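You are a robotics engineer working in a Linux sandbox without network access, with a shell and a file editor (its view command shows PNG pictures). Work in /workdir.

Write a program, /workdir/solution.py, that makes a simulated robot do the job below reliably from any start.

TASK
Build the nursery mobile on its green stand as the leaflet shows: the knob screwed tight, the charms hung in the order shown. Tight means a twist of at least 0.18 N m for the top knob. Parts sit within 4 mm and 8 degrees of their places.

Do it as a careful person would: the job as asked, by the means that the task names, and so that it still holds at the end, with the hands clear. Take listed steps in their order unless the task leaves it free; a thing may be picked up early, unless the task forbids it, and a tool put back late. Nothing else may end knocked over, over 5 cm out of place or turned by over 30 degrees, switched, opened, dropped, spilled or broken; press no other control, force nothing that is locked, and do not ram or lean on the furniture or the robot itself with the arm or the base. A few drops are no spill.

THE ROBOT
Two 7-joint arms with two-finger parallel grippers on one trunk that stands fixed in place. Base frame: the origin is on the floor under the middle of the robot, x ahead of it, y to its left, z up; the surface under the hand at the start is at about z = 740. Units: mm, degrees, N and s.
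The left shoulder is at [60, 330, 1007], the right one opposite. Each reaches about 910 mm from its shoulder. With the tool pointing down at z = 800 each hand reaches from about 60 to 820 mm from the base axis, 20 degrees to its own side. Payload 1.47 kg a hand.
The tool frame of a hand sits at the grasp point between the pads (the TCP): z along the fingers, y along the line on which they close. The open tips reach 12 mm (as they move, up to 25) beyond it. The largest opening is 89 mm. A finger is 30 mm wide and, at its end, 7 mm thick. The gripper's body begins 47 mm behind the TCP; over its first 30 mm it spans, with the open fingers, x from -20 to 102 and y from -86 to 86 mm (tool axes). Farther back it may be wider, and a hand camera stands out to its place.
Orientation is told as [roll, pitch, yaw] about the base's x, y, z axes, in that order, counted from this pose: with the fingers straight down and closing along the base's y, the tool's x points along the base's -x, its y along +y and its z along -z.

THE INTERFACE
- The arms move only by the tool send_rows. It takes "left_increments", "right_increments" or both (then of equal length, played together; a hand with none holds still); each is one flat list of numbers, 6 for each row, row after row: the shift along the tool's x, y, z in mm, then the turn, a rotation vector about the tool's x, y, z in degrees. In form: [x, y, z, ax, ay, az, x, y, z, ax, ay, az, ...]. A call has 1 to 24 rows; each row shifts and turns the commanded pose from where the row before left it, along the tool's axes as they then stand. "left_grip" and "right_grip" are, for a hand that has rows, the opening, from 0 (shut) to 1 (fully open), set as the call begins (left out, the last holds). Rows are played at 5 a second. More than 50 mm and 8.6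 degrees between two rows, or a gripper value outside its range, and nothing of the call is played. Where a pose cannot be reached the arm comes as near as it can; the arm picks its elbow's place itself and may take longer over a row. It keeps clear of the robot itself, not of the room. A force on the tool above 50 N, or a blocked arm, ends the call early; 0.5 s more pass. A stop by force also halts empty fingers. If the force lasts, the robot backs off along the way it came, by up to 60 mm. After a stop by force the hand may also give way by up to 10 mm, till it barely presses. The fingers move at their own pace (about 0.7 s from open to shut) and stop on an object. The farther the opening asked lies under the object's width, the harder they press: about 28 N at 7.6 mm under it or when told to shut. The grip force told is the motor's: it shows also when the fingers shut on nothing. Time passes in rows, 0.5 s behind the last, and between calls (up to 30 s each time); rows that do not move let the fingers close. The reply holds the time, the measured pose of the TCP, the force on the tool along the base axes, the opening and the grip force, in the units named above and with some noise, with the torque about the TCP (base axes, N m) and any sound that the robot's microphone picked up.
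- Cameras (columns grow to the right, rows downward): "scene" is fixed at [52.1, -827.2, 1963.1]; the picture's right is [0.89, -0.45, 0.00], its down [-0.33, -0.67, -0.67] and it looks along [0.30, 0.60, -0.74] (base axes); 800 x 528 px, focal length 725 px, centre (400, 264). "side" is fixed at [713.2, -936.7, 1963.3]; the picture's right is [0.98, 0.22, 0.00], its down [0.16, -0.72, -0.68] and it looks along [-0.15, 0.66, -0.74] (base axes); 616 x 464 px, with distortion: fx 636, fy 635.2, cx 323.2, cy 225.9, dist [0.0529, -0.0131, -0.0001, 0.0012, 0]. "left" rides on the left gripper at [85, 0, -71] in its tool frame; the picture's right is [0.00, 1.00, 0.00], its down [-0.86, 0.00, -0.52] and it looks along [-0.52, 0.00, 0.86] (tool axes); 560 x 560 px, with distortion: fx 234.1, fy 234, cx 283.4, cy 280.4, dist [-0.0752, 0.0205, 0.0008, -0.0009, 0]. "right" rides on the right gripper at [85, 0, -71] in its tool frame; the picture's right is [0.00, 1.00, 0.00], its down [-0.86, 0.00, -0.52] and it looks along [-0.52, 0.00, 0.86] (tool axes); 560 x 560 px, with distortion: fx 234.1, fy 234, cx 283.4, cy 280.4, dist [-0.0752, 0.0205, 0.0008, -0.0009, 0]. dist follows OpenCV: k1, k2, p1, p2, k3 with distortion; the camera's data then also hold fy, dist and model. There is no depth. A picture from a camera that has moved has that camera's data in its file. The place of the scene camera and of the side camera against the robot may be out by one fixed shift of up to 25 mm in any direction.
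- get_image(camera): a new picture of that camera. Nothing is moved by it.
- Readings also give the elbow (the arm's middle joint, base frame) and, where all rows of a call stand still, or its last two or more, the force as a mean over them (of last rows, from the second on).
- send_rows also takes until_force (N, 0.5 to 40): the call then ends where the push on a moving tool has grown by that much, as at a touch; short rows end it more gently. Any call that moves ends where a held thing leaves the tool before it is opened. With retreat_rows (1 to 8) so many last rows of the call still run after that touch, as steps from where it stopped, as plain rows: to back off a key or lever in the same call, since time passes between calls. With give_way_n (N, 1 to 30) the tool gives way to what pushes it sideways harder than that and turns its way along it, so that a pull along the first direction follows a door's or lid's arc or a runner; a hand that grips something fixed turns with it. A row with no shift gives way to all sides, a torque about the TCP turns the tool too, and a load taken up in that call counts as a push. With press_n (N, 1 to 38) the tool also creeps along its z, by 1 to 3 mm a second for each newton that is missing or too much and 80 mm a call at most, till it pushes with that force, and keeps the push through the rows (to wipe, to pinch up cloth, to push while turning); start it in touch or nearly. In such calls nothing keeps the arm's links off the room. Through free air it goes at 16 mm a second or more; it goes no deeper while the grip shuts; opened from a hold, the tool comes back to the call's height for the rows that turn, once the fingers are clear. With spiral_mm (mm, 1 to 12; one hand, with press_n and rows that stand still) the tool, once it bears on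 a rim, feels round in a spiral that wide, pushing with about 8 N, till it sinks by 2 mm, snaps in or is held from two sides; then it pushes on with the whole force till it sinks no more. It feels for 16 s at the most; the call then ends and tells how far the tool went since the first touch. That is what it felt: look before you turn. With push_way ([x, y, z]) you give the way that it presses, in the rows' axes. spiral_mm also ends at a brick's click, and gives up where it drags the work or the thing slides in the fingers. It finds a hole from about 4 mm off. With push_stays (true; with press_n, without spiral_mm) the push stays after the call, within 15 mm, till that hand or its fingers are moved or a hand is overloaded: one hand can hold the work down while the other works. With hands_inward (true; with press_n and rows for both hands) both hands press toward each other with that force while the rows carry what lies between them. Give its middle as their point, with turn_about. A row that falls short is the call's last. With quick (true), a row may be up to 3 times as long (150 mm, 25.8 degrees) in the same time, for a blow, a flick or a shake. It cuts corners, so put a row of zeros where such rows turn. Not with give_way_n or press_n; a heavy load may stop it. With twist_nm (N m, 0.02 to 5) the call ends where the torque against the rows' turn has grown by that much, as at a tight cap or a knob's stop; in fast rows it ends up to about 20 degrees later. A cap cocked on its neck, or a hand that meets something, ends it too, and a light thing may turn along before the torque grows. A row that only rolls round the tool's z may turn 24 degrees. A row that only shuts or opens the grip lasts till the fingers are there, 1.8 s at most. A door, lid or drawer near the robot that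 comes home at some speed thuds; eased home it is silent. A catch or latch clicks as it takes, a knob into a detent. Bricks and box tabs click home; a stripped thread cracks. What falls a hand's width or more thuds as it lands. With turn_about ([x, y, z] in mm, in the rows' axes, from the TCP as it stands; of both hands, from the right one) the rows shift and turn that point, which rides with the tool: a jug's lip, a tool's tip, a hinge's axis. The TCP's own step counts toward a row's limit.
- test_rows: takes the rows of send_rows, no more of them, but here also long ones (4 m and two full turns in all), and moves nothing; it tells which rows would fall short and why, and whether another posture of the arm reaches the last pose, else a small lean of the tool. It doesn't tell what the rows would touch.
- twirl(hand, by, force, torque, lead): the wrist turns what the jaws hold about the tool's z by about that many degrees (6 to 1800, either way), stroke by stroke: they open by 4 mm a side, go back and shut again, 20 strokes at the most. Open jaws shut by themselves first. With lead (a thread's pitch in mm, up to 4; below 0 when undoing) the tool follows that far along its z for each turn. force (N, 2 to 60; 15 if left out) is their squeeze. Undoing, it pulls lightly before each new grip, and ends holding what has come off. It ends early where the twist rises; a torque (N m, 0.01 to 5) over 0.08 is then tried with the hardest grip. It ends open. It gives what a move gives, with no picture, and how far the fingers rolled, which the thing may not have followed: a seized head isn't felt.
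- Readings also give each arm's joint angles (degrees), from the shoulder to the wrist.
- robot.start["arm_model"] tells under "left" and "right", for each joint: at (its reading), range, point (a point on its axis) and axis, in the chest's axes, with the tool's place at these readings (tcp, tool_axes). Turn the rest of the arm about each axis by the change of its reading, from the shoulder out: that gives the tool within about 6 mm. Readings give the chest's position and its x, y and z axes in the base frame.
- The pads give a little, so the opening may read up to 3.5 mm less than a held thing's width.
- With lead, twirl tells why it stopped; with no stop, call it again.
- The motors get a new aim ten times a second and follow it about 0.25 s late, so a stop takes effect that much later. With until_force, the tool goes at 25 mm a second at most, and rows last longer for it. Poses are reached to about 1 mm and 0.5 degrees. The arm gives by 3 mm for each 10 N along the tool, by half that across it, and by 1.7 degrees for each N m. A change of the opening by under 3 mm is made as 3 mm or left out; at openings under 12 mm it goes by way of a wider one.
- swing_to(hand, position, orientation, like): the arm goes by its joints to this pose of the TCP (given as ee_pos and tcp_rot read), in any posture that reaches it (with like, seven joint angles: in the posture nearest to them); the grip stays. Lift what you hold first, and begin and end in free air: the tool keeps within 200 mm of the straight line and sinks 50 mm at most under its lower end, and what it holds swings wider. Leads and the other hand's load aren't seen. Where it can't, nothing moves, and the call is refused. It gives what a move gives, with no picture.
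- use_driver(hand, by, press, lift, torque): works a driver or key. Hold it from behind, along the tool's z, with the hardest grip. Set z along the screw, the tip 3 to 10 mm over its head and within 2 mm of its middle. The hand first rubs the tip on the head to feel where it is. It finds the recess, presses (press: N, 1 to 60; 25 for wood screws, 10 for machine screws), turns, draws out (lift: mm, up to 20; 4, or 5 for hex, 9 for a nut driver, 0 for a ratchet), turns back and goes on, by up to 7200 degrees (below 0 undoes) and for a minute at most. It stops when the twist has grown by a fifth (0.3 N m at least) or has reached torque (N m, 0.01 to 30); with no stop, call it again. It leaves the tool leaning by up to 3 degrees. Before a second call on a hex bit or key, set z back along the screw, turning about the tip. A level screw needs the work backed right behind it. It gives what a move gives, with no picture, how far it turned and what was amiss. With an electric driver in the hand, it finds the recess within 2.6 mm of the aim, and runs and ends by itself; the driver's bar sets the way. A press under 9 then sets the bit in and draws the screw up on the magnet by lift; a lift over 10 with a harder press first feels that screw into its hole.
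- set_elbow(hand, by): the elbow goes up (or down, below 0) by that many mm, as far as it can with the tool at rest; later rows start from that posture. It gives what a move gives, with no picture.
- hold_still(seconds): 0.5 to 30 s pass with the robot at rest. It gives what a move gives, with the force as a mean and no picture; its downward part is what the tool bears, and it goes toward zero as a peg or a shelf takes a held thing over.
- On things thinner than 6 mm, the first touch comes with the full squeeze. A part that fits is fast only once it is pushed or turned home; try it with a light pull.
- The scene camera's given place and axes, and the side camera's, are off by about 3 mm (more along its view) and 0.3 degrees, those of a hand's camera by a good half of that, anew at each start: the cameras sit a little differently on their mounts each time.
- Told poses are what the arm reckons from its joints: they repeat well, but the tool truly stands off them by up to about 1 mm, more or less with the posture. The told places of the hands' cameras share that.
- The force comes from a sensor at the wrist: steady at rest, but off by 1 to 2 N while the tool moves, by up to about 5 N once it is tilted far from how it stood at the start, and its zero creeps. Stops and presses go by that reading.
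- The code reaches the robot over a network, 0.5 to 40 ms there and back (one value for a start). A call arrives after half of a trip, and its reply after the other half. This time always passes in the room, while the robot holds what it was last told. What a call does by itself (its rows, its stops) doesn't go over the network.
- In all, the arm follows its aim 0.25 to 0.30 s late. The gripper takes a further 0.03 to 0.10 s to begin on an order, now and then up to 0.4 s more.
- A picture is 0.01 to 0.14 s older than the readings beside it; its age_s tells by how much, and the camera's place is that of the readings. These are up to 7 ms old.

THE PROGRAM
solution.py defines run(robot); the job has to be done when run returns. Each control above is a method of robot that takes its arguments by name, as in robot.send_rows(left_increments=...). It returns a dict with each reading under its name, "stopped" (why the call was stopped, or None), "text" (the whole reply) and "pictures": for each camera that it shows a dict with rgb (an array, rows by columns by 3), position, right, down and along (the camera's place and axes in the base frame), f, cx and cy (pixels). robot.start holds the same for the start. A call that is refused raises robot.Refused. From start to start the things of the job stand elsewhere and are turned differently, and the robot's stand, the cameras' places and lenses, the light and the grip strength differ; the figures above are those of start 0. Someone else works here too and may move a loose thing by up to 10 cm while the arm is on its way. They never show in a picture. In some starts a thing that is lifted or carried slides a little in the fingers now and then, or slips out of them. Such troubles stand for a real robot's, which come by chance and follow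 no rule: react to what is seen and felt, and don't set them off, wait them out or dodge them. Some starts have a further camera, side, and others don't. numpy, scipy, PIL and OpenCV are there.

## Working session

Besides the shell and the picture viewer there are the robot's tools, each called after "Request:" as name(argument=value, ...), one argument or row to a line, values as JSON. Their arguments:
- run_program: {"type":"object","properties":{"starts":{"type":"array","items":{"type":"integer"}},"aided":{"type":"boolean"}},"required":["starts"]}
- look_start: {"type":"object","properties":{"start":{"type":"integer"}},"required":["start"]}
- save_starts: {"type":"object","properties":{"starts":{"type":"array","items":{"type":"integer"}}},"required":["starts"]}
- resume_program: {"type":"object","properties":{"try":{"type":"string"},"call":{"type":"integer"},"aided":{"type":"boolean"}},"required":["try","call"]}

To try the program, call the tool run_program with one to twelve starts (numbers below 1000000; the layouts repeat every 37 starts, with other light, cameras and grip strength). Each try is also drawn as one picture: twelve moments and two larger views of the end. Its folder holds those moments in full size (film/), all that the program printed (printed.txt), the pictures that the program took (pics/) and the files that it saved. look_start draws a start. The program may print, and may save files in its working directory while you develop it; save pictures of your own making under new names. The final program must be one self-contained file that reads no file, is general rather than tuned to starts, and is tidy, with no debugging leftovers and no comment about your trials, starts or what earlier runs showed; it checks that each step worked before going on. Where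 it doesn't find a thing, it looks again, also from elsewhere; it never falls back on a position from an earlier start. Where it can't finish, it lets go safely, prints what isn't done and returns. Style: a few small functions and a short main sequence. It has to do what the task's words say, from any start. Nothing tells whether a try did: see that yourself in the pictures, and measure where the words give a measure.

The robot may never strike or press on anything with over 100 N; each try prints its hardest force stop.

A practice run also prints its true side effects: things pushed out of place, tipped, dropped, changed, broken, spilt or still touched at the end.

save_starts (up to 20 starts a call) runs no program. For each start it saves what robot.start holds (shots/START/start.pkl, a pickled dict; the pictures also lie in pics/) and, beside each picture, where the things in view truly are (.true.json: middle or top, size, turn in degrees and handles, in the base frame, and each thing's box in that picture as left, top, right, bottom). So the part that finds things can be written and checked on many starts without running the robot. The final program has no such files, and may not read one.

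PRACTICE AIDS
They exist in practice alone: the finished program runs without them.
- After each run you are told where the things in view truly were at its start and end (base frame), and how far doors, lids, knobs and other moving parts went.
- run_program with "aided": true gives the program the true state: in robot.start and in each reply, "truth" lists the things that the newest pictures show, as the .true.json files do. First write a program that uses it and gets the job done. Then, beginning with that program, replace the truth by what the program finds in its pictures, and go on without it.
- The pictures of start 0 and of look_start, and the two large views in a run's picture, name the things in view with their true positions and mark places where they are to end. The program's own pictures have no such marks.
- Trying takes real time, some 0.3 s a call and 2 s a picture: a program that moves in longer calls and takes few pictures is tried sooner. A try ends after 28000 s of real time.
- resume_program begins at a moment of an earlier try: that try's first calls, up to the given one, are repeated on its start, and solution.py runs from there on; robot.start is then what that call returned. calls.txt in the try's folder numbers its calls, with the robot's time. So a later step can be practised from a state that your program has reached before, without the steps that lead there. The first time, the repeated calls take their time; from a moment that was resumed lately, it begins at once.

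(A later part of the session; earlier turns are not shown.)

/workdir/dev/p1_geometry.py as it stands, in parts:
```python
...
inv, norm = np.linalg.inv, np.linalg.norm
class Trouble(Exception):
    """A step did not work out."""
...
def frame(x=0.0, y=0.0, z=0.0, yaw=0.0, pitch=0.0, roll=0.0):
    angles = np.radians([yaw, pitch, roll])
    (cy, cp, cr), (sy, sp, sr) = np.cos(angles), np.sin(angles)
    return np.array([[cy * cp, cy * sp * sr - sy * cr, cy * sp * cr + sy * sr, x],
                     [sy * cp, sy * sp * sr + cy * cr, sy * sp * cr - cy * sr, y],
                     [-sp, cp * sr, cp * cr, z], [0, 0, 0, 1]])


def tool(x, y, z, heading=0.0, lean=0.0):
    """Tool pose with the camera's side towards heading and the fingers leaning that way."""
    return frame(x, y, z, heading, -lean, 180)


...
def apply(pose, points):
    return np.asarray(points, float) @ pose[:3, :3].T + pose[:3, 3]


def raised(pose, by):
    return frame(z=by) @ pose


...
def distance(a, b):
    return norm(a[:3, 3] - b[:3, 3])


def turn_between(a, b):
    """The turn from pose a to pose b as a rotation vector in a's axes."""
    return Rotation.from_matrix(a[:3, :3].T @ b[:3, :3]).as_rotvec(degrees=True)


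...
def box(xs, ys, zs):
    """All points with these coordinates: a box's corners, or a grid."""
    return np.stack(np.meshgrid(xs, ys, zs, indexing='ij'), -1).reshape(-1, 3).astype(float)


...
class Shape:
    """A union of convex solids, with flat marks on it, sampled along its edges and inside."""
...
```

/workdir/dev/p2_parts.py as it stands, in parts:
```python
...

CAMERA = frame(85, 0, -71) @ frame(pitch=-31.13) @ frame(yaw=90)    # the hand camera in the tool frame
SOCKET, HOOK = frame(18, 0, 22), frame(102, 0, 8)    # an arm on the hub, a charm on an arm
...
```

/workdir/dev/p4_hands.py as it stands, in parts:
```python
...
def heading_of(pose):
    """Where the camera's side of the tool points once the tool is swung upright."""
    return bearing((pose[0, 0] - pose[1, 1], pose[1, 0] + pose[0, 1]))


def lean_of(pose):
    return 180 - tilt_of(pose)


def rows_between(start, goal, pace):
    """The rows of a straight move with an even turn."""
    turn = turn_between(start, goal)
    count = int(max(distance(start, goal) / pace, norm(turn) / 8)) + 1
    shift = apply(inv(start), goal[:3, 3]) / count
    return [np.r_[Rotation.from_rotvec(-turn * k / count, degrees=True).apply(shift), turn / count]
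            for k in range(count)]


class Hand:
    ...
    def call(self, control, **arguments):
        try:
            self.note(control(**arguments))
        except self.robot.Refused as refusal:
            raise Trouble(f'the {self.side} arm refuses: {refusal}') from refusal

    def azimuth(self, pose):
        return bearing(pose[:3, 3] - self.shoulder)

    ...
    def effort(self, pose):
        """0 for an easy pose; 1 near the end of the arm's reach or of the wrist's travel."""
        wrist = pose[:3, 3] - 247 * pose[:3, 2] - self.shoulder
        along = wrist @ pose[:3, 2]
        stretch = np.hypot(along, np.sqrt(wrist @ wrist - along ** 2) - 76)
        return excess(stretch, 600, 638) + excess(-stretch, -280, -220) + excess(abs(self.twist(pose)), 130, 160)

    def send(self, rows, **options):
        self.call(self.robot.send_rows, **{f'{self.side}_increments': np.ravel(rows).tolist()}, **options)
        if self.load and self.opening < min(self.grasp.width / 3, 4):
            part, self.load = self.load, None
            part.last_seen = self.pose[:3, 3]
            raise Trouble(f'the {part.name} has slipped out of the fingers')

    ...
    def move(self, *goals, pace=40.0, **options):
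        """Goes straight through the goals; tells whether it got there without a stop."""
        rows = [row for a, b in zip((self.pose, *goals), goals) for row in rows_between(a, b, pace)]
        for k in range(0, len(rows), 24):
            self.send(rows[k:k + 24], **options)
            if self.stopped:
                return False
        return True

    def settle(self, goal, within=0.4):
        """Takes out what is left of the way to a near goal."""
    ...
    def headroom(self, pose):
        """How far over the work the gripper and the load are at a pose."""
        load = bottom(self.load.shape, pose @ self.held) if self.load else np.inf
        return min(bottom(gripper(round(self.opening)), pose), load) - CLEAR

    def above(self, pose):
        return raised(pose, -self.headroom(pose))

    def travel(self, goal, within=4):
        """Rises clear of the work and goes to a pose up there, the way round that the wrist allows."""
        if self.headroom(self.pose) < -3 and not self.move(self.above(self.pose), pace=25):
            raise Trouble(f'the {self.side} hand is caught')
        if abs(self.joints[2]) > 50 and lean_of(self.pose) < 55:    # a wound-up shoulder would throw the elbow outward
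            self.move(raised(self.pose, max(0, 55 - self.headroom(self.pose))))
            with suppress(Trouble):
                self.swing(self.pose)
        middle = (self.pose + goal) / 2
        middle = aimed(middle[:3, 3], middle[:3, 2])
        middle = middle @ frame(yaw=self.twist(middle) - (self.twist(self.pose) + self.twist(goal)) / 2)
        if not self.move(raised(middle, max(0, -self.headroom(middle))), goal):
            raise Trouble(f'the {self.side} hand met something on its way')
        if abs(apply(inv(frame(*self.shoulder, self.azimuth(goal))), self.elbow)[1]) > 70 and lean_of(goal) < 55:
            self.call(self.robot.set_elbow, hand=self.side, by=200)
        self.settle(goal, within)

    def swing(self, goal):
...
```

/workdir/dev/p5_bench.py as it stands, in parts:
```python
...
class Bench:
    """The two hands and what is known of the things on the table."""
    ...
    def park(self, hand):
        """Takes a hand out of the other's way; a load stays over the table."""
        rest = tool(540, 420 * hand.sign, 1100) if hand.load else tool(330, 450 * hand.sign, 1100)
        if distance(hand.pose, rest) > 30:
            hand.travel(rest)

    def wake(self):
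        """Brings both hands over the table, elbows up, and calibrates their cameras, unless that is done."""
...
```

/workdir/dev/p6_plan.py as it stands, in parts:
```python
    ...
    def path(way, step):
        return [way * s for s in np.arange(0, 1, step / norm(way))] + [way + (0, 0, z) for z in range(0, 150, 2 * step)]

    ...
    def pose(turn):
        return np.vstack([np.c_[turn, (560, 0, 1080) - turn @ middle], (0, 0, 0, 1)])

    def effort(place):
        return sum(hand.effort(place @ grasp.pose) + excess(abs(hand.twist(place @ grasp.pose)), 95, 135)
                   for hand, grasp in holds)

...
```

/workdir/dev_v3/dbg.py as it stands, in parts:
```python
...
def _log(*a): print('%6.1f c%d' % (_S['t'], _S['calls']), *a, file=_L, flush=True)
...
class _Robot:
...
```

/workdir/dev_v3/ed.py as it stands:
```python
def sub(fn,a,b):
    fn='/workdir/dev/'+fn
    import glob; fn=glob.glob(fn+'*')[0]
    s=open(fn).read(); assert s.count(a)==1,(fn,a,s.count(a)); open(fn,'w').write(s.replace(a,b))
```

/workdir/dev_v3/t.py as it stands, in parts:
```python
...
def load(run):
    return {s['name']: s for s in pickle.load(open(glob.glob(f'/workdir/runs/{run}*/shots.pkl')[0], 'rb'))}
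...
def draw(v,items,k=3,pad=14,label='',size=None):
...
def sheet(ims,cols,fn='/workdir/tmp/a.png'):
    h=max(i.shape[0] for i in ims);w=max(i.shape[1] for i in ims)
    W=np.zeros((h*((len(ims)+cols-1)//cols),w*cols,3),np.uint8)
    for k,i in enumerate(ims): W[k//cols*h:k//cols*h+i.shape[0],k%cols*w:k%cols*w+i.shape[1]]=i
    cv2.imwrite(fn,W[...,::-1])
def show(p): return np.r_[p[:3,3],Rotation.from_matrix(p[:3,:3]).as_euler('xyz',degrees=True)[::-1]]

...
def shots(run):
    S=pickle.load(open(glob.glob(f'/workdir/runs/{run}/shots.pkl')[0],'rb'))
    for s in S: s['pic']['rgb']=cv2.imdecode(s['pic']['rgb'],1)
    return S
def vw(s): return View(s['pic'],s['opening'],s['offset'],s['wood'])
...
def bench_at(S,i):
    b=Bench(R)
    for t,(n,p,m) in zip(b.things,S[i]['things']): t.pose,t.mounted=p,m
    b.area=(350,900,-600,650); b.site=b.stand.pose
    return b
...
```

View /workdir/tmp/a.png

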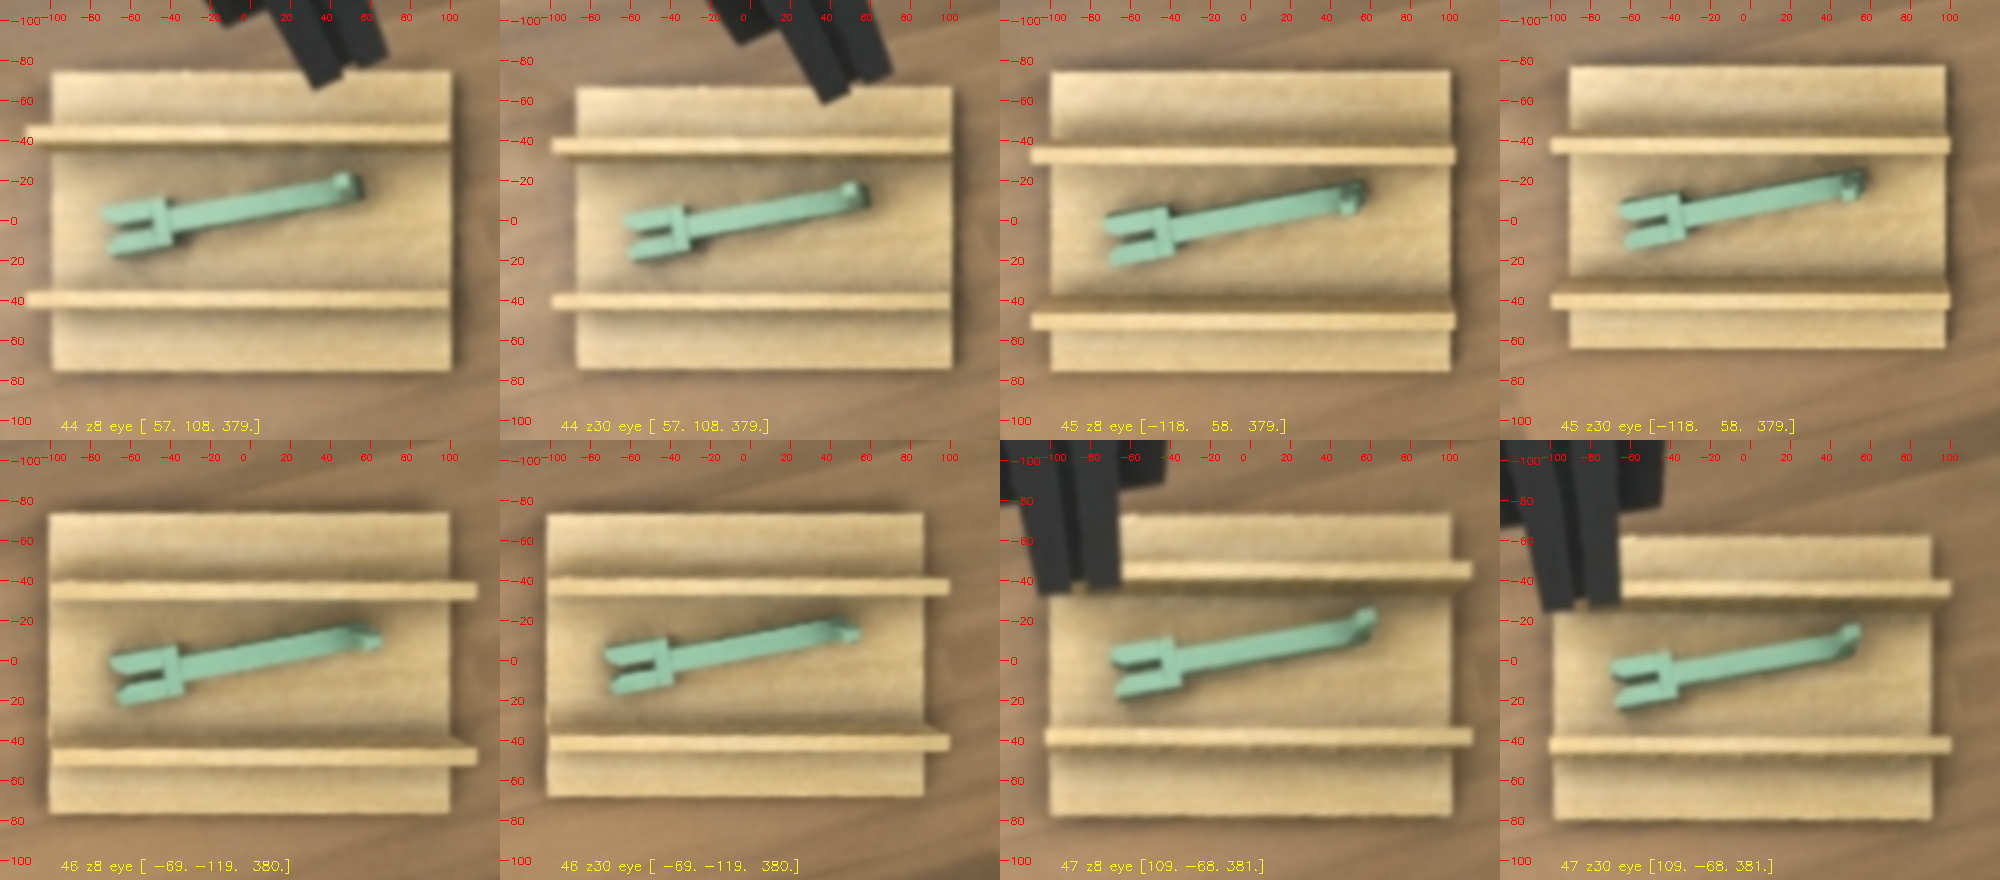

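```bash
cd /workdir; cat dev/ed.py; python3 - <<'E'
import sys; sys.path.insert(0,'dev')
from ed import sub
sub('p2',"BOARD = Shape([box((-75, 75), (-100, 100), (0, 22))], spacing=10)",
"BOARD = Shape([box((-75, 75), (-100, 100), (0, 8)), *(box((x - 4, x + 4), (-100, 100), (8, 30)) for x in (-37.5, 40))], spacing=10)")
E
awk '$2 ~ /^c(53[5-9]|5[4-9][0-9]|6[0-2][0-9])$/' runs/025_start75/log.txt | cut -c1-260 | head -50
```

```text
def sub(fn,a,b):
    fn='/workdir/dev/'+fn
    import glob; fn=glob.glob(fn+'*')[0]
    s=open(fn).read(); assert s.count(a)==1,(fn,a,s.count(a)); open(fn,'w').write(s.replace(a,b))
 996.0 c535   search cloud 4 views 0.85 [ 535. -273.  760.] 0.27 [ 475. -259.  835.]
 996.0 c535  LOCATE #108 cloud [ 535.1 -273.1  760.2   25.9   84.7   65.4]
 996.0 c535  stock stand [615  21 740  17] hub [615  21 890  17] arm [620   2 912 -73] arm [ 598   15  912 -162] arm [610  38 912 108] arm [632  26 912  17] knob [616  21 920  17] heart [500 -17 920  19] moon [579 135 920  17] cloud [ 535 -273  760   26] star 
 996.0 c535  plan cloud [ 535.1 -273.1  760.2   25.9   84.7   65.4] left PINCH lean 55 twist 75 cpu 6.9
1020.4 c539     set_elbow left {'hand': 'left', 'by': 200} [ 377.5 -170.3  988.9] F [0.2, 0.5, 1.1] w 71.9 J [-56 -16 121 118 -59  37 104] 
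1033.3 c544   refit #109 cloud score 0.73 [ 534.9 -272.8  759.8   26.4   84.7   65.4] d [ 0.3  0.1 -0.4  0.   0.  -0.5]
1044.1 c555   grip left w 24.9 of 57 at [ 474.  -226.9  780.    -9.2  -55.3 -179.9] ROUGH
1049.6 c556  LAYDOWN cloud [455.8 295.  749.3 -18.6  84.7  65.4]
1056.8 c558     send_rows left {} [ 409.2   89.6 1005.7] F [0.2, 0.5, -0.7] w 24.9 J [ -91   60  125  159 -100   40   59] stopped in row 9 (left hand): the arm was blocked (forearm on something outside); the comm
1056.8 c558 TROUBLE #109 ('the left hand met something on its way',) ['fetch', 'fetch', 'lay_down', 'travel'] last match 0.70
1058.3 c559 TROUBLE #109 ('the left arm refuses: it found no way there; nothing moved',) ['park', 'travel', 'swing', 'call'] last match 0.70
1060.3 c560     send_rows left {} [ 411.    95.2 1060.5] F [0.3, 0.6, 0.2] w 24.9 J [-92  62 134 154 -84  45  48] stopped in row 2 (left hand): the arm was blocked (forearm on something outside); the comm
1060.3 c560 TROUBLE #109 ('the left hand met something on its way',) ['back_off', 'park', 'travel'] last match 0.70
1061.0 c561 TROUBLE #109 ('the left arm refuses: it found no way there; nothing moved',) ['park', 'travel', 'swing', 'call'] last match 0.70
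1064.3 c562     send_rows left {} [ 414.   101.7 1066.2] F [0.2, 1.0, -0.3] w 24.9 J [-92  63 134 153 -81  46  47] stopped in row 2 (left hand): the arm was blocked; the commanded pose is now the measured 
1064.3 c562 TROUBLE #109 ('the left hand met something on its way',) ['back_off', 'park', 'travel'] last match 0.70
1065.0 c563 TROUBLE #109 ('the left arm refuses: it found no way there; nothing moved',) ['park', 'travel', 'swing', 'call'] last match 0.70
1065.9 c564     send_rows left {} [ 417.2  108.9 1068.4] F [0.0, 0.4, 0.1] w 24.9 J [-92  63 134 152 -78  48  46] stopped in row 2 (left hand): the arm was blocked (forearm on something outside); the comm
1065.9 c564 TROUBLE #109 ('the left hand met something on its way',) ['back_off', 'park', 'travel'] last match 0.70
1066.5 c565     send_rows right {} [ 330.  -451.4 1098.2] F [-0.2, 2.0, -0.7] w 33.6 J [-13 -35  -7 126  -4  89 -19] stopped in row 1 (left hand): the arm was blocked (forearm on something outside); the comm
1066.5 c565 TROUBLE #109 ('the right hand met something on its way',) ['take_stock', 'survey', 'travel'] last match 0.70
1067.2 c566 TROUBLE #109 ('the left arm refuses: it found no way there; nothing moved',) ['park', 'travel', 'swing', 'call'] last match 0.70
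1068.1 c567     send_rows left {} [ 419.   115.  1070.2] F [-0.2, 0.2, -0.2] w 24.9 J [-92  64 135 151 -75  50  45] stopped in row 2 (left hand): the arm was blocked; the commanded pose is now the measured 
1068.1 c567 TROUBLE #109 ('the left hand met something on its way',) ['back_off', 'park', 'travel'] last match 0.70
1068.8 c568 TROUBLE #109 ('the left arm refuses: it found no way there; nothing moved',) ['park', 'travel', 'swing', 'call'] last match 0.70
1069.7 c569     send_rows left {} [ 420.9  122.6 1069.2] F [0.4, 0.3, -0.4] w 24.9 J [-92  64 135 150 -73  52  44] stopped in row 2 (left hand): the arm was blocked; the commanded pose is now the measured 
1069.7 c569 TROUBLE #109 ('the left hand met something on its way',) ['back_off', 'park', 'travel'] last match 0.70
1070.4 c570 TROUBLE #109 ('the left arm refuses: it found no way there; nothing moved',) ['park', 'travel', 'swing', 'call'] last match 0.70
1071.3 c571     send_rows left {} [ 421.5  128.4 1068.5] F [0.0, 0.4, -0.1] w 24.9 J [-92  64 135 149 -70  54  42] stopped in row 2 (left hand): the arm was blocked (forearm on something outside); the comm
1071.3 c571 TROUBLE #109 ('the left hand met something on its way',) ['back_off', 'park', 'travel'] last match 0.70
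1072.4 c572     send_rows right {} [ 330.1 -451.4 1097.6] F [-0.2, 1.8, -0.4] w 33.6 J [-13 -35  -7 126  -4  89 -19] stopped in row 1 (left hand): the arm was blocked (forearm on something outside); the comm
1072.4 c572 TROUBLE #109 ('the right hand met something on its way',) ['take_stock', 'survey', 'travel'] last match 0.70
1073.1 c573 TROUBLE #109 ('the left arm refuses: it found no way there; nothing moved',) ['park', 'travel', 'swing', 'call'] last match 0.70
1074.0 c574     send_rows left {} [ 427.6  140.4 1072.1] F [-0.3, 0.6, -0.1] w 24.9 J [-92  64 135 147 -67  57  41] stopped in row 3 (left hand): the arm was blocked (forearm on something outside); the comm
1074.0 c574 TROUBLE #109 ('the left hand met something on its way',) ['back_off', 'park', 'travel'] last match 0.70
1074.8 c575 TROUBLE #109 ('the left arm refuses: it found no way there; nothing moved',) ['park', 'travel', 'swing', 'call'] last match 0.70
1075.7 c576     send_rows left {} [ 432.   152.2 1073.7] F [0.5, 0.4, -0.3] w 24.9 J [-93  64 136 145 -65  60  40] stopped in row 2 (left hand): the arm was blocked; the commanded pose is now the measured 
1075.7 c576 TROUBLE #109 ('the left hand met something on its way',) ['back_off', 'park', 'travel'] last match 0.70
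1076.2 c577     send_rows left {} [ 431.6  151.7 1074.7] F [0.0, 0.4, 0.0] w 24.9 J [-92  64 136 145 -65  60  40] stopped in row 1 (left hand): the arm was blocked (forearm on something outside); the comm
1076.2 c577 TROUBLE #109 ('the left arm refuses: it found no way there; nothing moved',) ['park', 'travel', 'swing', 'call'] last match 0.70
1077.1 c578     send_rows left {} [ 435.1  162.8 1076.3] F [-0.3, -0.2, 0.0] w 24.9 J [-93  64 136 144 -62  62  40] stopped in row 2 (left hand): the arm was blocked (forearm on something outside); the comm
1077.1 c578 TROUBLE #109 ('the left hand met something on its way',) ['back_off', 'park', 'travel'] last match 0.70
1084.3 c584 TROUBLE #111 ('the left arm refuses: it found no way there; nothing moved',) ['survey', 'travel', 'swing', 'call'] last match 0.70
1085.2 c585     send_rows left {} [ 437.1  162.  1076.6] F [-0.2, 0.5, -0.3] w 24.9 J [-93  64 135 144 -63  61  40] stopped in row 2 (left hand): the arm was blocked (forearm on something outside); the comm
1085.2 c585 TROUBLE #111 ('the left hand met something on its way',) ['take_stock', 'survey', 'travel'] last match 0.70
1085.9 c586 TROUBLE #111 ('the left arm refuses: it found no way there; nothing moved',) ['park', 'travel', 'swing', 'call'] last match 0.70
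1086.8 c587     send_rows left {} [ 442.1  175.6 1079.1] F [0.1, 0.5, -0.2] w 24.9 J [-93  64 135 142 -61  64  39] stopped in row 3 (left hand): the arm was blocked (forearm on something outside); the comm
1086.8 c587 TROUBLE #111 ('the left hand met something on its way',) ['back_off', 'park', 'travel'] last match 0.70
1087.6 c588 TROUBLE #111 ('the left arm refuses: it found no way there; nothing moved',) ['park', 'travel', 'swing', 'call'] last match 0.70
1088.5 c589     send_rows left {} [ 448.4  190.5 1081.8] F [0.1, 0.2, -0.1] w 24.9 J [-93  63 135 139 -59  67  39] stopped in row 3 (left hand): the arm was blocked (forearm on something outside); the comm
```

```bash
cd /workdir; for f in runs/02[1-5]_*/log.txt; do echo -n "$(echo $f | sed 's/runs.//; s/.log.txt//; s/start//'):$(grep -o 'elbow y [0-9]*' $f | cut -c9-)/$(grep -m1 -o 'wall \[[^]]*\]' $f | awk '{print $(NF-2)}') "; done; echo; grep -hE "swing_to|set_elbow" runs/02[1-5]_*/log.txt | awk '$2!="c2" && $2!="c4"' | sed -E "s/\{[^}]*\}//; s/F \[[^]]*\]//; s/ +/ /g" | cut -c1-120 | awk 'NR%6==0' | head -50; python3 -c "
import pickle
s=pickle.load(open('/workdir/shots/0/start.pkl','rb'))
for j in s['arm_model']['left']['joints']: print(j)"
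```

```text
021_50:406/575 021_51:387/675 021_52:425/730 021_53:464/575 021_54:396/680 021_55:444/730 021_56:481/580 021_57:483/630 022_58:448/675 022_59:427/580 022_60:384/580 022_61:424/680 022_62:397/625 022_63:538/730 022_64:386/630 022_65:343/530 023_66:364/580 023_67:419/580 023_68:396/680 023_69:378/580 023_70:343/530 023_71:417/725 023_72:450/675 023_73:494/730 024_0:468/ 025_69:396/580 025_74:498/630 025_75:578/630 025_76:504/625 025_77:460/580 025_78:589/630 
 799.1 c386 swing_to left [ 619.9 70.1 1090.5] w 30.0 J [ -6 1 34 114 -51 28 66] 
 688.7 c353 set_elbow left [392.9 13.8 991. ] w 37.7 J [ 11 -14 43 131 -31 52 90] 
 807.3 c412 set_elbow left [720.1 230.9 992.5] w 34.4 J [ 34 25 -23 91 -24 46 66] 
 275.5 c176 set_elbow left [ 278.3 418.7 1100. ] w 45.6 J [-10 -47 -7 133 -5 94 -15] 
1047.7 c566 set_elbow right [ 375.1 -76.1 1029.5] w 33.7 J [ 11 -28 24 136 15 56 -12] 
 627.4 c319 set_elbow left [ 280. 418.7 1103.2] w 34.0 J [ -8 -46 -8 132 -6 95 -14] 
 195.8 c74 set_elbow right [ 329.7 -450.3 1099.1] w 45.6 J [-10 -36 -10 126 -6 89 -17] 
 756.3 c390 set_elbow right [ 329.3 -449.2 1098.4] w 33.6 J [ -7 -36 -12 126 -7 89 -16] 
 442.8 c256 set_elbow left [ 329.5 450.1 1099.9] w 0.0 J [ -8 -36 -11 126 -6 89 -17] 
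 871.3 c488 set_elbow right [ 351.6 -26.1 1029.8] w 33.5 J [ 23 -24 20 133 11 55 -9] 
 945.6 c434 set_elbow left [ 328.8 449.2 1099.7] w 50.2 J [ 5 -38 -19 126 -12 90 -10] 
 726.4 c374 swing_to left [ 550.3 -46.3 1044.8] w 37.7 J [ 77 14 -31 102 -43 50 85] 
 462.8 c279 set_elbow right [ 330.5 -450.1 1100.5] w 45.6 J [ -8 -35 -11 126 -6 90 -17] 
1039.3 c505 set_elbow left [ 328.6 448.5 1100.8] w 33.4 J [-10 -36 -9 126 -6 89 -17] 
1345.6 c676 set_elbow right [ 510. -331.1 1090.6] w 30.0 J [-37 -21 31 119 14 65 -10] 
1672.4 c824 set_elbow left [758. 23.7 990.2] w 60.8 J [ -6 49 32 65 35 50 -85] 
 370.9 c243 set_elbow left [ 283.5 142.5 1030.4] w 61.5 J [ 32 -52 6 151 7 66 -6] 
 908.5 c473 set_elbow right [ 329.7 -449.8 1101.2] w 33.6 J [ 2 -37 -17 126 -11 90 -12] 
1147.3 c619 set_elbow left [ 312.3 377.3 1029.7] w 67.9 J [-28 -62 12 154 14 72 -14] 
 801.7 c391 set_elbow right [ 329.2 -449.4 1100.3] w 18.0 J [ 2 -38 -17 126 -10 90 -12] 
 981.7 c528 set_elbow right [ 331. -450.1 1100.7] w 12.1 J [-13 -35 -8 126 -4 89 -19] 
 380.5 c230 swing_to left [ 617.5 69.9 1089.7] w 0.0 J [-30 1 59 115 -51 28 66] 
 144.7 c88 set_elbow right [ 329.7 -450.1 1100.8] w 74.0 J [ -7 -36 -12 126 -7 90 -16] Traceback (most recent call last):
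  File "<string>", line 4, in <module>
    for j in s['arm_model']['left']['joints']: print(j)
             ~~~~~~~~~~~~~~~~~~~~~~^^^^^^^^^^
KeyError: 'joints'
```

```bash
cd /workdir; ls runs/025_start78; sed -n 3,4p runs/025_start78/calls.txt | cut -c1-400; awk '$2 ~ /^c(539|5[4-9][0-9]|6[0-4][0-9])$/' runs/025_start78/log.txt | grep -vE "search|stock" | sed -E "s/F \[[^]]*\]//; s/ +/ /g" | cut -c1-200 | head -50
```

```text
calls.txt
film
film.png
log.txt
pics
printed.txt
shots.pkl
solution.py
3 5.1 s send_rows
4 8.8 s swing_to
1030.0 c539 LOCATE #106 cloud [ 484.6 -193.7 836.9 173.4 0. 0. ]
1030.0 c539 plan cloud [ 484.6 -193.7 836.9 173.4 0. 0. ] left PINCH lean 40 twist 33 cpu 6.3
1061.6 c545 refit #107 cloud score 0.51 [ 485.3 -194.1 836.9 173.1 -0. 0. ] d [-0.6 0.3 -0. -0.3 -0. 0. ]
1071.4 c554 grip left w 10.0 of 58 at [ 481.5 -191.5 787.2 -30.1 -40. 179.7] ROUGH
1074.6 c555 LAYDOWN cloud [ 505.1 249.9 824. -141.9 -0. 0. ]
1096.4 c561 send_rows left {'until_force': 3.5} [501.2 248.3 775.1] w 10.0 J [-92 -58 102 152 -48 -36 102] stopped in row 3 (left hand): the force on the tool changed by as much as was asked; the c
1096.4 c561 lower 0.8
1107.8 c572 LOCATE #111 cloud [500.4 247.8 824. -75.6 0. 0. ]
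1107.8 c572 plan cloud [500.4 247.8 824. -75.6 0. 0. ] left proper lean 35 twist -95 cpu 0.1
1122.1 c576 refit #112 cloud score 0.43 [500.5 247.1 824. -75.4 -0. 0. ] d [ 0.7 -0. 0. 0.2 -0. 0. ]
1122.1 c576 TROUBLE #112 ('the cloud is not where it should be',) ['fetch', 'take', 'pick', 'sight'] last match 0.43
1167.0 c603 LOCATE #122 cloud [500.3 247.5 824. 104.4 0. 0. ]
1167.0 c603 plan cloud [500.3 247.5 824. 104.4 0. 0. ] left proper lean 35 twist 144 cpu 0.1
1183.9 c608 refit #123 cloud score 0.53 [499.9 248.7 824. 105.4 -0. 0. ] d [ 1.3 0.1 0. 1. -0. 0. ]
1192.5 c616 grip left w 15.6 of 16 at [503.2 238.6 857.4 105.3 -35.1 180. ] exact
1201.6 c620 refit #124 hub score 0.95 [611. 41.8 890. 15.7 -0. -0. ] d [ 1.1 1.6 0. 0.8 -0. -0. ]
1201.6 c620 refit #124 arm score 0.74 [628.7 46.9 912. 15.7 -0. 0. ] d [ 0.4 0. 0. -0. -0. 0. ]
1211.3 c626 load #125 cloud w 15.6 sup 0.86 d [-1.3 -0.1 -1.8 -1.1 -1. -0.6]
1216.6 c629 lower -2.7
1220.5 c633 refit #126 cloud score 0.71 [726.6 73.6 920. 17. 0.8 -0.3] d [-0.5 -0.7 0. 1.3 0.8 -0.3]
1220.5 c633 plan star [ 508.7 -329.3 865. -4.7 0. 0. ] right proper lean 15 twist -6 cpu 0.1
1228.9 c637 refit #127 star score 1.00 [ 511.4 -330.6 865. -4.7 -0. 0. ] d [ 2.8 -1. -0. -0. -0. -0. ]
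1233.1 c640 refit #128 star score 1.00 [ 511.4 -330.1 865. -4.7 -0. 0. ] d [-0. 0.4 0. -0. -0. 0. ]
1238.3 c644 grip right w 16.0 of 16 at [ 507.7 -329.7 897.7 -5.1 -15.1 180. ] exact
1246.2 c649 SOUND ['heard: thud']
```

```bash
cd /workdir; python3 - <<'E'
import sys; sys.path.insert(0,'dev')
from ed import sub
sub('p4','''def rows_between(start, goal, pace):
    """The rows of a straight move with an even turn."""
    turn = turn_between(start, goal)
    count = int(max(distance(start, goal) / pace, norm(turn) / 8)) + 1
    shift = apply(inv(start), goal[:3, 3]) / count
    return [np.r_[Rotation.from_rotvec(-turn * k / count, degrees=True).apply(shift), turn / count]
            for k in range(count)]
''','''def rows_through(poses, pace):
    """The rows of straight moves with even turns from each pose to the next."""
    rows = []
    for start, goal in zip(poses, poses[1:]):
        turn = turn_between(start, goal)
        count = int(max(distance(start, goal) / pace, norm(turn) / 8)) + 1
        shift = apply(inv(start), goal[:3, 3]) / count
        rows += [np.r_[Rotation.from_rotvec(-turn * k / count, degrees=True).apply(shift), turn / count]
                 for k in range(count)]
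    return rows
''')
sub('p4',"rows = [row for a, b in zip((self.pose, *goals), goals) for row in rows_between(a, b, pace)]","rows = rows_through((self.pose, *goals), pace)")
sub('p4','''        if abs(self.joints[2]) > 50 and lean_of(self.pose) < 55:    # a wound-up''','''        if abs(self.joints[2]) > 50 and lean_of(self.pose) < 62:    # a wound-up''')
sub('p4','''        if not self.move(raised(middle, max(0, -self.headroom(middle))), goal):
            raise Trouble(f'the {self.side} hand met something on its way')
        if abs(apply(inv(frame(*self.shoulder, self.azimuth(goal))), self.elbow)[1]) > 70 and lean_of(goal) < 55:
            self.call(self.robot.set_elbow, hand=self.side, by=200)
        self.settle(goal, within)
''','''        rows = rows_through((self.pose, raised(middle, max(0, -self.headroom(middle))), goal), 40)
        for leg in np.array_split(rows, 1 + len(rows) // 7):
            start = self.pose
            self.send(leg)
            if self.stopped:
                self.move(start)
                raise Trouble(f'the {self.side} arm met something on its way')
            self.lift_elbow()
        self.settle(goal, within)

    def lift_elbow(self):
        """Brings an elbow that has swung out, where the wall is, back over the line from shoulder to wrist."""
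        aside = apply(inv(frame(*self.shoulder, self.azimuth(self.pose @ WRIST))), self.elbow)[1]
        if abs(aside) > 70 and lean_of(self.pose) < 62:
            self.call(self.robot.set_elbow, hand=self.side, by=200)
''')
sub('p4',"wrist = pose[:3, 3] - 247 * pose[:3, 2] - self.shoulder","wrist = (pose @ WRIST)[:3, 3] - self.shoulder")
sub('p2',"CAMERA = frame(85, 0, -71) @ frame(pitch=-31.13) @ frame(yaw=90)    # the hand camera in the tool frame","CAMERA, WRIST = frame(85, 0, -71) @ frame(pitch=-31.13) @ frame(yaw=90), frame(z=-247)    # in the tool frame")
E
awk '$2 ~ /^c(54[8-9]|5[5-9][0-9]|60[0-9])$/' runs/025_start76/log.txt | grep -vE "search|stock" | sed -E "s/ +/ /g" | cut -c1-200 | head -12; awk '$2 ~ /^c(6[5-9][0-9]|7[0-1][0-9])$/' runs/025_start78/log.txt | grep -vE "search|stock" | sed -E "s/ +/ /g" | cut -c1-200 | head -14
cat > tmp/m19.py <<'E'
exec(open('/workdir/dev/t.py').read())
ims=[]
for run,ids in (('025_start76',(95,97,98)),('025_start78',(137,139,140))):
    S=shots(run); b=bench_at(S,ids[-1]); part=b.charms[3]
    print(show(part.pose),'in rack',show(inv(b.rack.pose)@part.pose))
    ims+=[draw(vw(S[i]),[(part.shape,part.pose)],pad=60,size=420,label=str(i)) for i in ids]
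sheet(ims,3)
E
python3 tmp/m19.py
```

```text
1018.0 c548 LOCATE #97 star [ 520.6 -323.5 843.8 25.5 0. 0. ]
1018.0 c548 plan star [ 520.6 -323.5 843.8 25.5 0. 0. ] right proper lean 25 twist 34 cpu 0.1
1030.2 c552 refit #98 star score 0.87 [ 519.9 -323.8 843.8 25.7 -0. 0. ] d [-0.8 0. 0. 0.2 -0. 0. ]
1038.5 c560 TROUBLE #98 ('the fingers did not close on the star',) ['fetch', 'take', 'pick', 'close_on'] last match 0.87
1081.6 c587 LOCATE #108 star [ 520.8 -323.5 842.6 25.4 0. 0. ]
1081.6 c587 plan star [ 520.8 -323.5 842.6 25.4 0. 0. ] right proper lean 15 twist 30 cpu 0.1
1093.8 c591 refit #109 star score 0.87 [ 519.6 -323.9 842.6 25.9 -0. 0. ] d [-1.2 0.2 0. 0.5 -0. 0. ]
1103.0 c600 TROUBLE #109 ('the fingers did not close on the star',) ['fetch', 'take', 'pick', 'close_on'] last match 0.89
1247.6 c650 TROUBLE #128 ('FIXTURE star at [ 514. -322. 1088.]',) ['build', 'hang_charms', 'hang_charm', 'fetch'] last match 1.00
1290.6 c673 LOCATE #138 star [ 500.8 -254. 765.2 -161.3 -76.4 -8.9]
1290.6 c673 plan star [ 500.8 -254. 765.2 -161.3 -76.4 -8.9] left PINCH lean 55 twist 108 cpu 4.2
1310.9 c677 set_elbow left {'hand': 'left', 'by': 200} [ 427. -232.7 991.2] F [0.6, 0.9, 0.6] w 17.6 J [-90 -35 154 83 -46 61 101] 
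1322.1 c682 refit #139 star score 0.80 [ 500.8 -254.3 765.2 -161.2 -76.4 -8.9] d [ 0. 0.3 -0.1 0. -0. 0.1]
1329.8 c689 grip left w 2.9 of 3 at [ 473.4 -259.1 782.1 9.3 -54.8 -179.6] exact
1333.4 c690 HANDOVER left begins
1337.6 c693 TROUBLE #139 ('the left arm refuses: it found no way there; nothing moved',) ['hand_over', 'travel', 'swing', 'call'] last match 0.80
1351.2 c701 refit #141 star score 0.91 [ 554.8 1.6 1072.8 57. -45.2 42.3] d [ 1.7 0.5 -1.4 -1.3 -0.1 -0.2]
1361.3 c710 grip right w 16.0 of 16 at [ 561.2 -29.7 1084.9 22.9 -59.5 -110.1] exact
1365.5 c713 send_rows left {} [ 533.3 170.8 1095.5] F [-1.8, 0.3, 1.0] w 17.9 J [-75 76 104 114 -12 58 -30] stopped in row 4 (left hand): the arm was blocked; the commanded pose is now the measured 
1365.5 c713 TROUBLE #141 ('the left hand met something on its way',) ['fetch', 'hand_over', 'park', 'travel'] last match 0.91
1366.3 c714 send_rows left {} [ 527.7 169.3 1093.7] F [-1.8, 0.2, 1.1] w 17.9 J [-75 76 105 115 -12 58 -30] stopped in row 2 (left hand): the arm was blocked; the commanded pose is now the measured 
1366.3 c714 TROUBLE #141 ('the left hand met something on its way',) ['back_off', 'park', 'travel'] last match 0.91
[ 520.62 -323.49  843.79   25.5     0.      0.  ] in rack [-32.91 -33.63 -21.21  -0.88  -0.    -0.  ]Traceback (most recent call last):
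  File "/workdir/tmp/m19.py", line 5, in <module>
    print(show(part.pose),'in rack',show(inv(b.rack.pose)@part.pose))
          ~~~~^^^^^^^^^^^
  File "<string>", line 27, in show
TypeError: 'NoneType' object is not subscriptable
```

View /workdir/tmp/a.png

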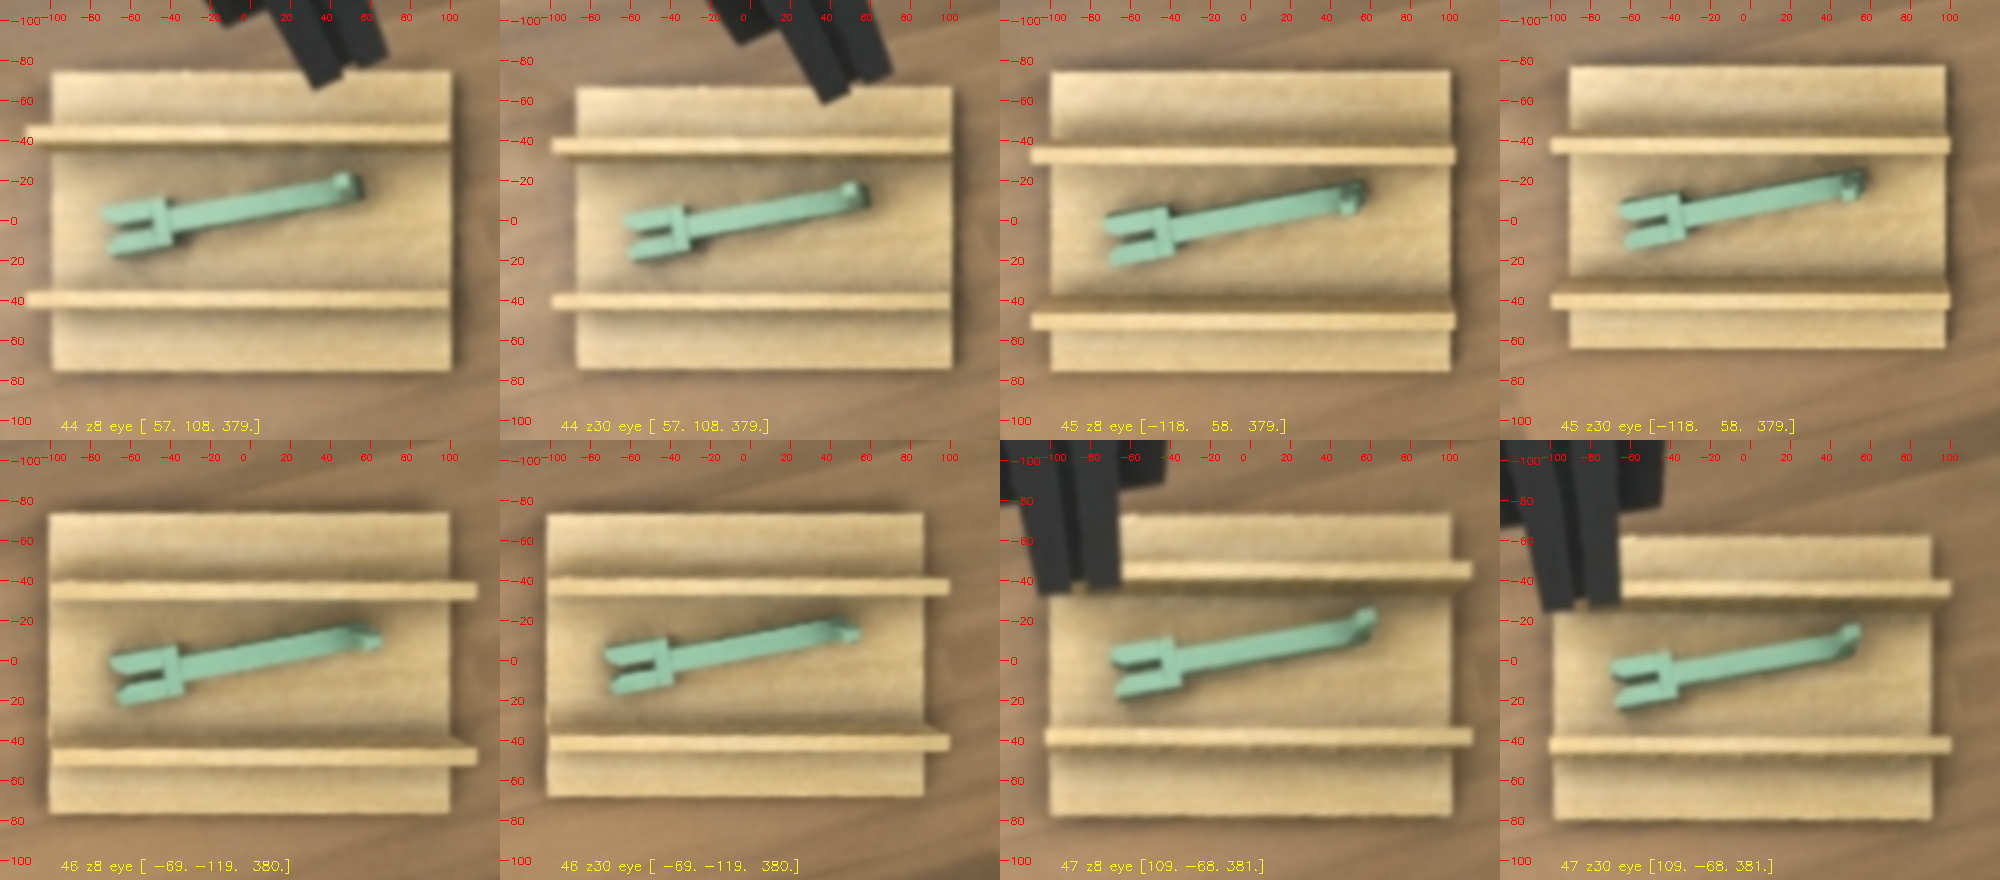

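```bash
cd /workdir; cat mkx.sh; cat > dev/x_elbow.py <<'E'

def run(robot):
    r=_Robot(robot); b=Bench(r); b.wake(); b.park(b.right); h=b.left
    rng=np.random.default_rng(int(abs(robot.start['left_ee_pos'][0])*10))
    tr=[]
    call=h.call
    def spy(control,**k):
        try: call(control,**k)
        except Trouble: tr.append('REFUSED'); raise
        tag='S' if 'like' in k else 'E' if 'by' in k else ''
        tr.append('%s(%d,%d,%d|%d)'%(tag,*h.joints[:3],h.elbow[1]))
    h.call=spy
    def rand():
        while True:
            p=h.above(tool(rng.uniform(400,800),rng.uniform(-330,400),0,rng.uniform(-180,180),rng.choice([0,20,40,55,55])))
            if h.effort(p)<1 and (p@WRIST)[1,3]<430: return p
    seq=[tool(377,-170,989,-9,55),tool(400,250,1000,-110,55),tool(330,450,1100),tool(427,-232,991,9,55),tool(555,30,1085,-70,55),tool(330,450,1100)]+[rand() for _ in range(50)]
    for p in seq:
        tr.clear(); _S['elbow']=0
        try: h.travel(p)
        except Trouble as t: tr.append(str(t))
        _log('GO',p[:2,3].round(),'h%d l%d'%(heading_of(p),lean_of(p)),'max %d'%_S['elbow'],*tr)
E
./mkx.sh elbow; for f in runs/021_start5[25]/log.txt; do grep -m1 -o 'wall \[[^]]*\]' $f; done
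```

```text
#!/bin/sh
cd /workdir; cat dev/p[1-9]_*.py dev/dbg.py dev/x_$1.py > solution.py; python3 -m py_compile solution.py
wall [  0 730 740   0]
wall [  0 730 740   0]
```

Request:
run_program(
  starts=[52,55],
  aided=true,
)

```text
start 52: the program ran to its end; ended at 296 s after 167 calls; force stops 0; side effects: none; picture: runs/026_start52/film.png
truly, at the start (base frame, mm): mobile stand middle [699.0, 125.0, 835.0], turned -108.0 degrees; mobile hub middle [591.0, 295.0, 751.0], turned -155.0 degrees; mobile arm middle [740.0, 548.0, 766.0], turned -20.0 degrees; mobile arm middle [723.0, 501.0, 766.0], turned -20.0 degrees; mobile arm middle [706.0, 453.0, 766.0], turned -20.0 degrees; mobile arm middle [689.0, 406.0, 766.0], turned -20.0 degrees; star charm middle [527.0, -166.0, 828.0], turned -72.0 degrees; cloud charm middle [486.0, -40.0, 832.0], turned -72.0 degrees; moon charm middle [547.0, -228.0, 827.0], turned -72.0 degrees; heart charm middle [507.0, -103.0, 827.0], turned -72.0 degrees; top knob middle [523.0, 68.0, 756.0], turned 40.0 degrees; charm stand middle [507.0, -137.0, 804.0], turned -162.0 degrees
truly, at the end (base frame, mm): mobile stand middle [699.0, 125.0, 835.0], turned -108.0 degrees; mobile hub middle [591.0, 295.0, 751.0], turned -155.0 degrees; mobile arm middle [740.0, 548.0, 766.0], turned -20.0 degrees; mobile arm middle [723.0, 501.0, 766.0], turned -20.0 degrees; mobile arm middle [706.0, 453.0, 766.0], turned -20.0 degrees; mobile arm middle [689.0, 406.0, 766.0], turned -20.0 degrees; star charm middle [527.0, -166.0, 828.0], turned -72.0 degrees; cloud charm middle [486.0, -40.0, 832.0], turned -72.0 degrees; moon charm middle [547.0, -228.0, 827.0], turned -72.0 degrees; heart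 charm middle [507.0, -103.0, 827.0], turned -72.0 degrees; top knob middle [523.0, 68.0, 756.0], turned 40.0 degrees; charm stand middle [507.0, -137.0, 804.0], turned -162.0 degrees; end knob middle [510.0, -626.0, 761.0], turned 28.0 degrees; knob rest middle [510.0, -660.0, 747.0], turned -90.0 degrees

start 55: the program ran to its end; ended at 348 s after 199 calls; force stops 0; side effects: none; picture: runs/026_start55/film.png
truly, at the start (base frame, mm): mobile stand middle [745.0, 198.0, 835.0], turned 162.0 degrees; mobile hub middle [757.0, 635.0, 751.0], turned -17.0 degrees; mobile arm middle [729.0, 509.0, 766.0], turned -2.0 degrees; mobile arm middle [727.0, 459.0, 766.0], turned -2.0 degrees; mobile arm middle [725.0, 409.0, 766.0], turned -2.0 degrees; mobile arm middle [723.0, 359.0, 766.0], turned -2.0 degrees; star charm middle [607.0, -241.0, 828.0], turned -69.0 degrees; cloud charm middle [560.0, -118.0, 832.0], turned -69.0 degrees; moon charm middle [631.0, -302.0, 827.0], turned -69.0 degrees; heart charm middle [584.0, -179.0, 827.0], turned -69.0 degrees; top knob middle [543.0, 147.0, 756.0], turned -114.0 degrees; charm stand middle [586.0, -214.0, 804.0], turned -159.0 degrees
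truly, at the end (base frame, mm): mobile stand middle [745.0, 198.0, 835.0], turned 162.0 degrees; mobile hub middle [757.0, 635.0, 751.0], turned -17.0 degrees; mobile arm middle [729.0, 509.0, 766.0], turned -2.0 degrees; mobile arm middle [727.0, 459.0, 766.0], turned -2.0 degrees; mobile arm middle [725.0, 409.0, 766.0], turned -2.0 degrees; mobile arm middle [723.0, 359.0, 766.0], turned -2.0 degrees; star charm middle [607.0, -241.0, 828.0], turned -69.0 degrees; cloud charm middle [560.0, -118.0, 832.0], turned -69.0 degrees; moon charm middle [631.0, -302.0, 827.0], turned -69.0 degrees; heart charm middle [584.0, -179.0, 827.0], turned -69.0 degrees; top knob middle [543.0, 147.0, 756.0], turned -114.0 degrees; charm stand middle [586.0, -214.0, 804.0], turned -159.0 degrees; parts board middle [728.0, 434.0, 755.0], turned -92.0 degrees; end knob middle [560.0, -626.0, 761.0], turned 28.0 degrees
```

```bash
cd /workdir; grep -h " GO " runs/026_start52/log.txt | cut -d' ' -f3- | sed -E 's/^ *c[0-9]+ //; s/^ *[0-9.]+ c[0-9]+ //; s/GO //; s/ +/ /g' | head -24; echo; grep -h " GO " runs/026_start55/log.txt | awk '{for(i=1;i<NF;i++) if($i=="max" && $(i+1)>450) print}' | sed -E 's/.*GO //; s/ +/ /g'; python3 -c "
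import pickle
s=pickle.load(open('/workdir/shots/0/start.pkl','rb'))
print(s['arm_model']['left'])" | cut -c1-1300
```

```text
[ 377. -170.] h-9 l54 max 295 (-18,-26,39|269) E(-11,-23,31|288) (-22,-29,64|239) E(2,-15,43|295) (17,18,59|253) E(28,13,46|246)
[400. 250.] h-110 l54 max 598 (48,-18,-7|368) (82,-67,-66|598) E(38,-31,-24|416) (42,-8,-55|370)
[330. 450.] h0 l0 max 384 (41,-12,-53|384) S(26,-9,-39|363) (14,-23,-29|373) (2,-32,-18|351) (-9,-35,-9|317)
[ 427. -232.] h8 l54 max 336 (0,-47,18|314) E(6,-46,14|336) (-9,-28,59|265) E(31,-14,24|324) (51,35,29|150)
[555. 30.] h-70 l54 max 316 (15,2,29|290) (18,-3,2|316)
[330. 450.] h0 l0 max 341 (4,-26,-4|341) (-15,-35,-5|301)
[794. 67.] h19 l40 max 316 (-9,-17,13|310) (-4,10,24|316) (17,46,14|241)
[749. 229.] h18 l54 max 303 (9,22,2|303)
[ 485. -151.] h-69 l19 max 294 (6,14,26|294) (8,26,46|269)
[749. 218.] h-11 l54 max 324 (-6,12,35|310) (0,23,5|324)
[656. 71.] h50 l19 max 324 (0,22,6|324) (34,19,-17|261) (43,34,-19|202)
[646. 150.] h79 l54 max 146 (53,49,-34|146)
[520. 280.] h-32 l40 max 508 (55,8,-31|273) (49,-13,-36|369) (63,-41,-64|508) E(26,-21,-23|376)
[584. 16.] h47 l40 max 301 (-18,-2,46|301) (14,33,43|246) E(38,27,8|212)
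[635. 134.] h-11 l0 max 297 (21,23,13|259) (4,28,19|297)
[709. 201.] h74 l19 max 275 (13,34,8|275) (19,41,-3|253)
[ 439. -131.] h7 l0 max 240 (27,26,8|240) (35,26,20|215)
[526. 150.] h123 l0 max 301 (30,14,12|260) (26,7,5|285) (21,5,0|301)
[600. 308.] h-12 l54 max 399 (19,-6,-3|327) (19,-10,-11|340) (77,-13,-80|399)
[527. 65.] h42 l0 max 404 (53,-17,-55|404) S(53,-17,-51|400) (24,-5,-5|325) (29,12,0|272)
[ 579. -139.] h29 l19 max 141 (48,47,1|141)
[458. -58.] h75 l19 max 188 (54,26,-4|188)
[460. -81.] h-3 l54 max 266 (57,10,-1|244) (58,4,-2|266)
[588. 131.] h-44 l40 max 316 (45,-2,-15|313) (83,0,-64|316)

[400. 250.] h-110 l54 max 606 (17,10,58|264) S(120,8,-52|245) (108,-44,-56|490) E(69,-25,-26|414) (85,-72,-64|606) E(32,-31,-19|406) (35,-7,-49|365)
[553. 241.] h-50 l54 max 506 (-57,20,81|394) E(-57,20,81|396) (-77,39,81|506) E(-58,18,45|419)
{'at': [68.26, -33.4, -49.37, 120.96, -24.9, 82.99, -152.69], 'range': [[-175.0, 175.0], [-116.0, 118.0], [-175.0, 175.0], [-3.0, 181.0], [-175.0, 175.0], [-95.0, 178.0], [-175.0, 175.0]], 'point': [[60.0, 330.0, 0.0], [60.0, 330.0, 0.0], [0.3, 479.8, 244.6], [47.8, 468.1, 263.4], [372.5, 337.3, 291.4], [372.5, 337.3, 291.4], [440.1, 302.4, 194.3]], 'axis': [[0.0, 0.0, -1.0], [0.9289, 0.3704, 0.0], [0.2039, -0.5113, -0.8349], [0.3702, 0.8297, -0.4177], [-0.8821, 0.455, 0.1222], [0.4585, 0.8887, 0.0002], [0.0001, -0.0003, 1.0]], 'slides': [False, False, False, False, False, False, False], 'tcp': [440.1, 302.5, 44.5], 'tool_axes': [[-1.0, -0.0003, 0.0001], [-0.0003, 1.0, 0.0003], [-0.0001, 0.0003, -1.0]]}
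```

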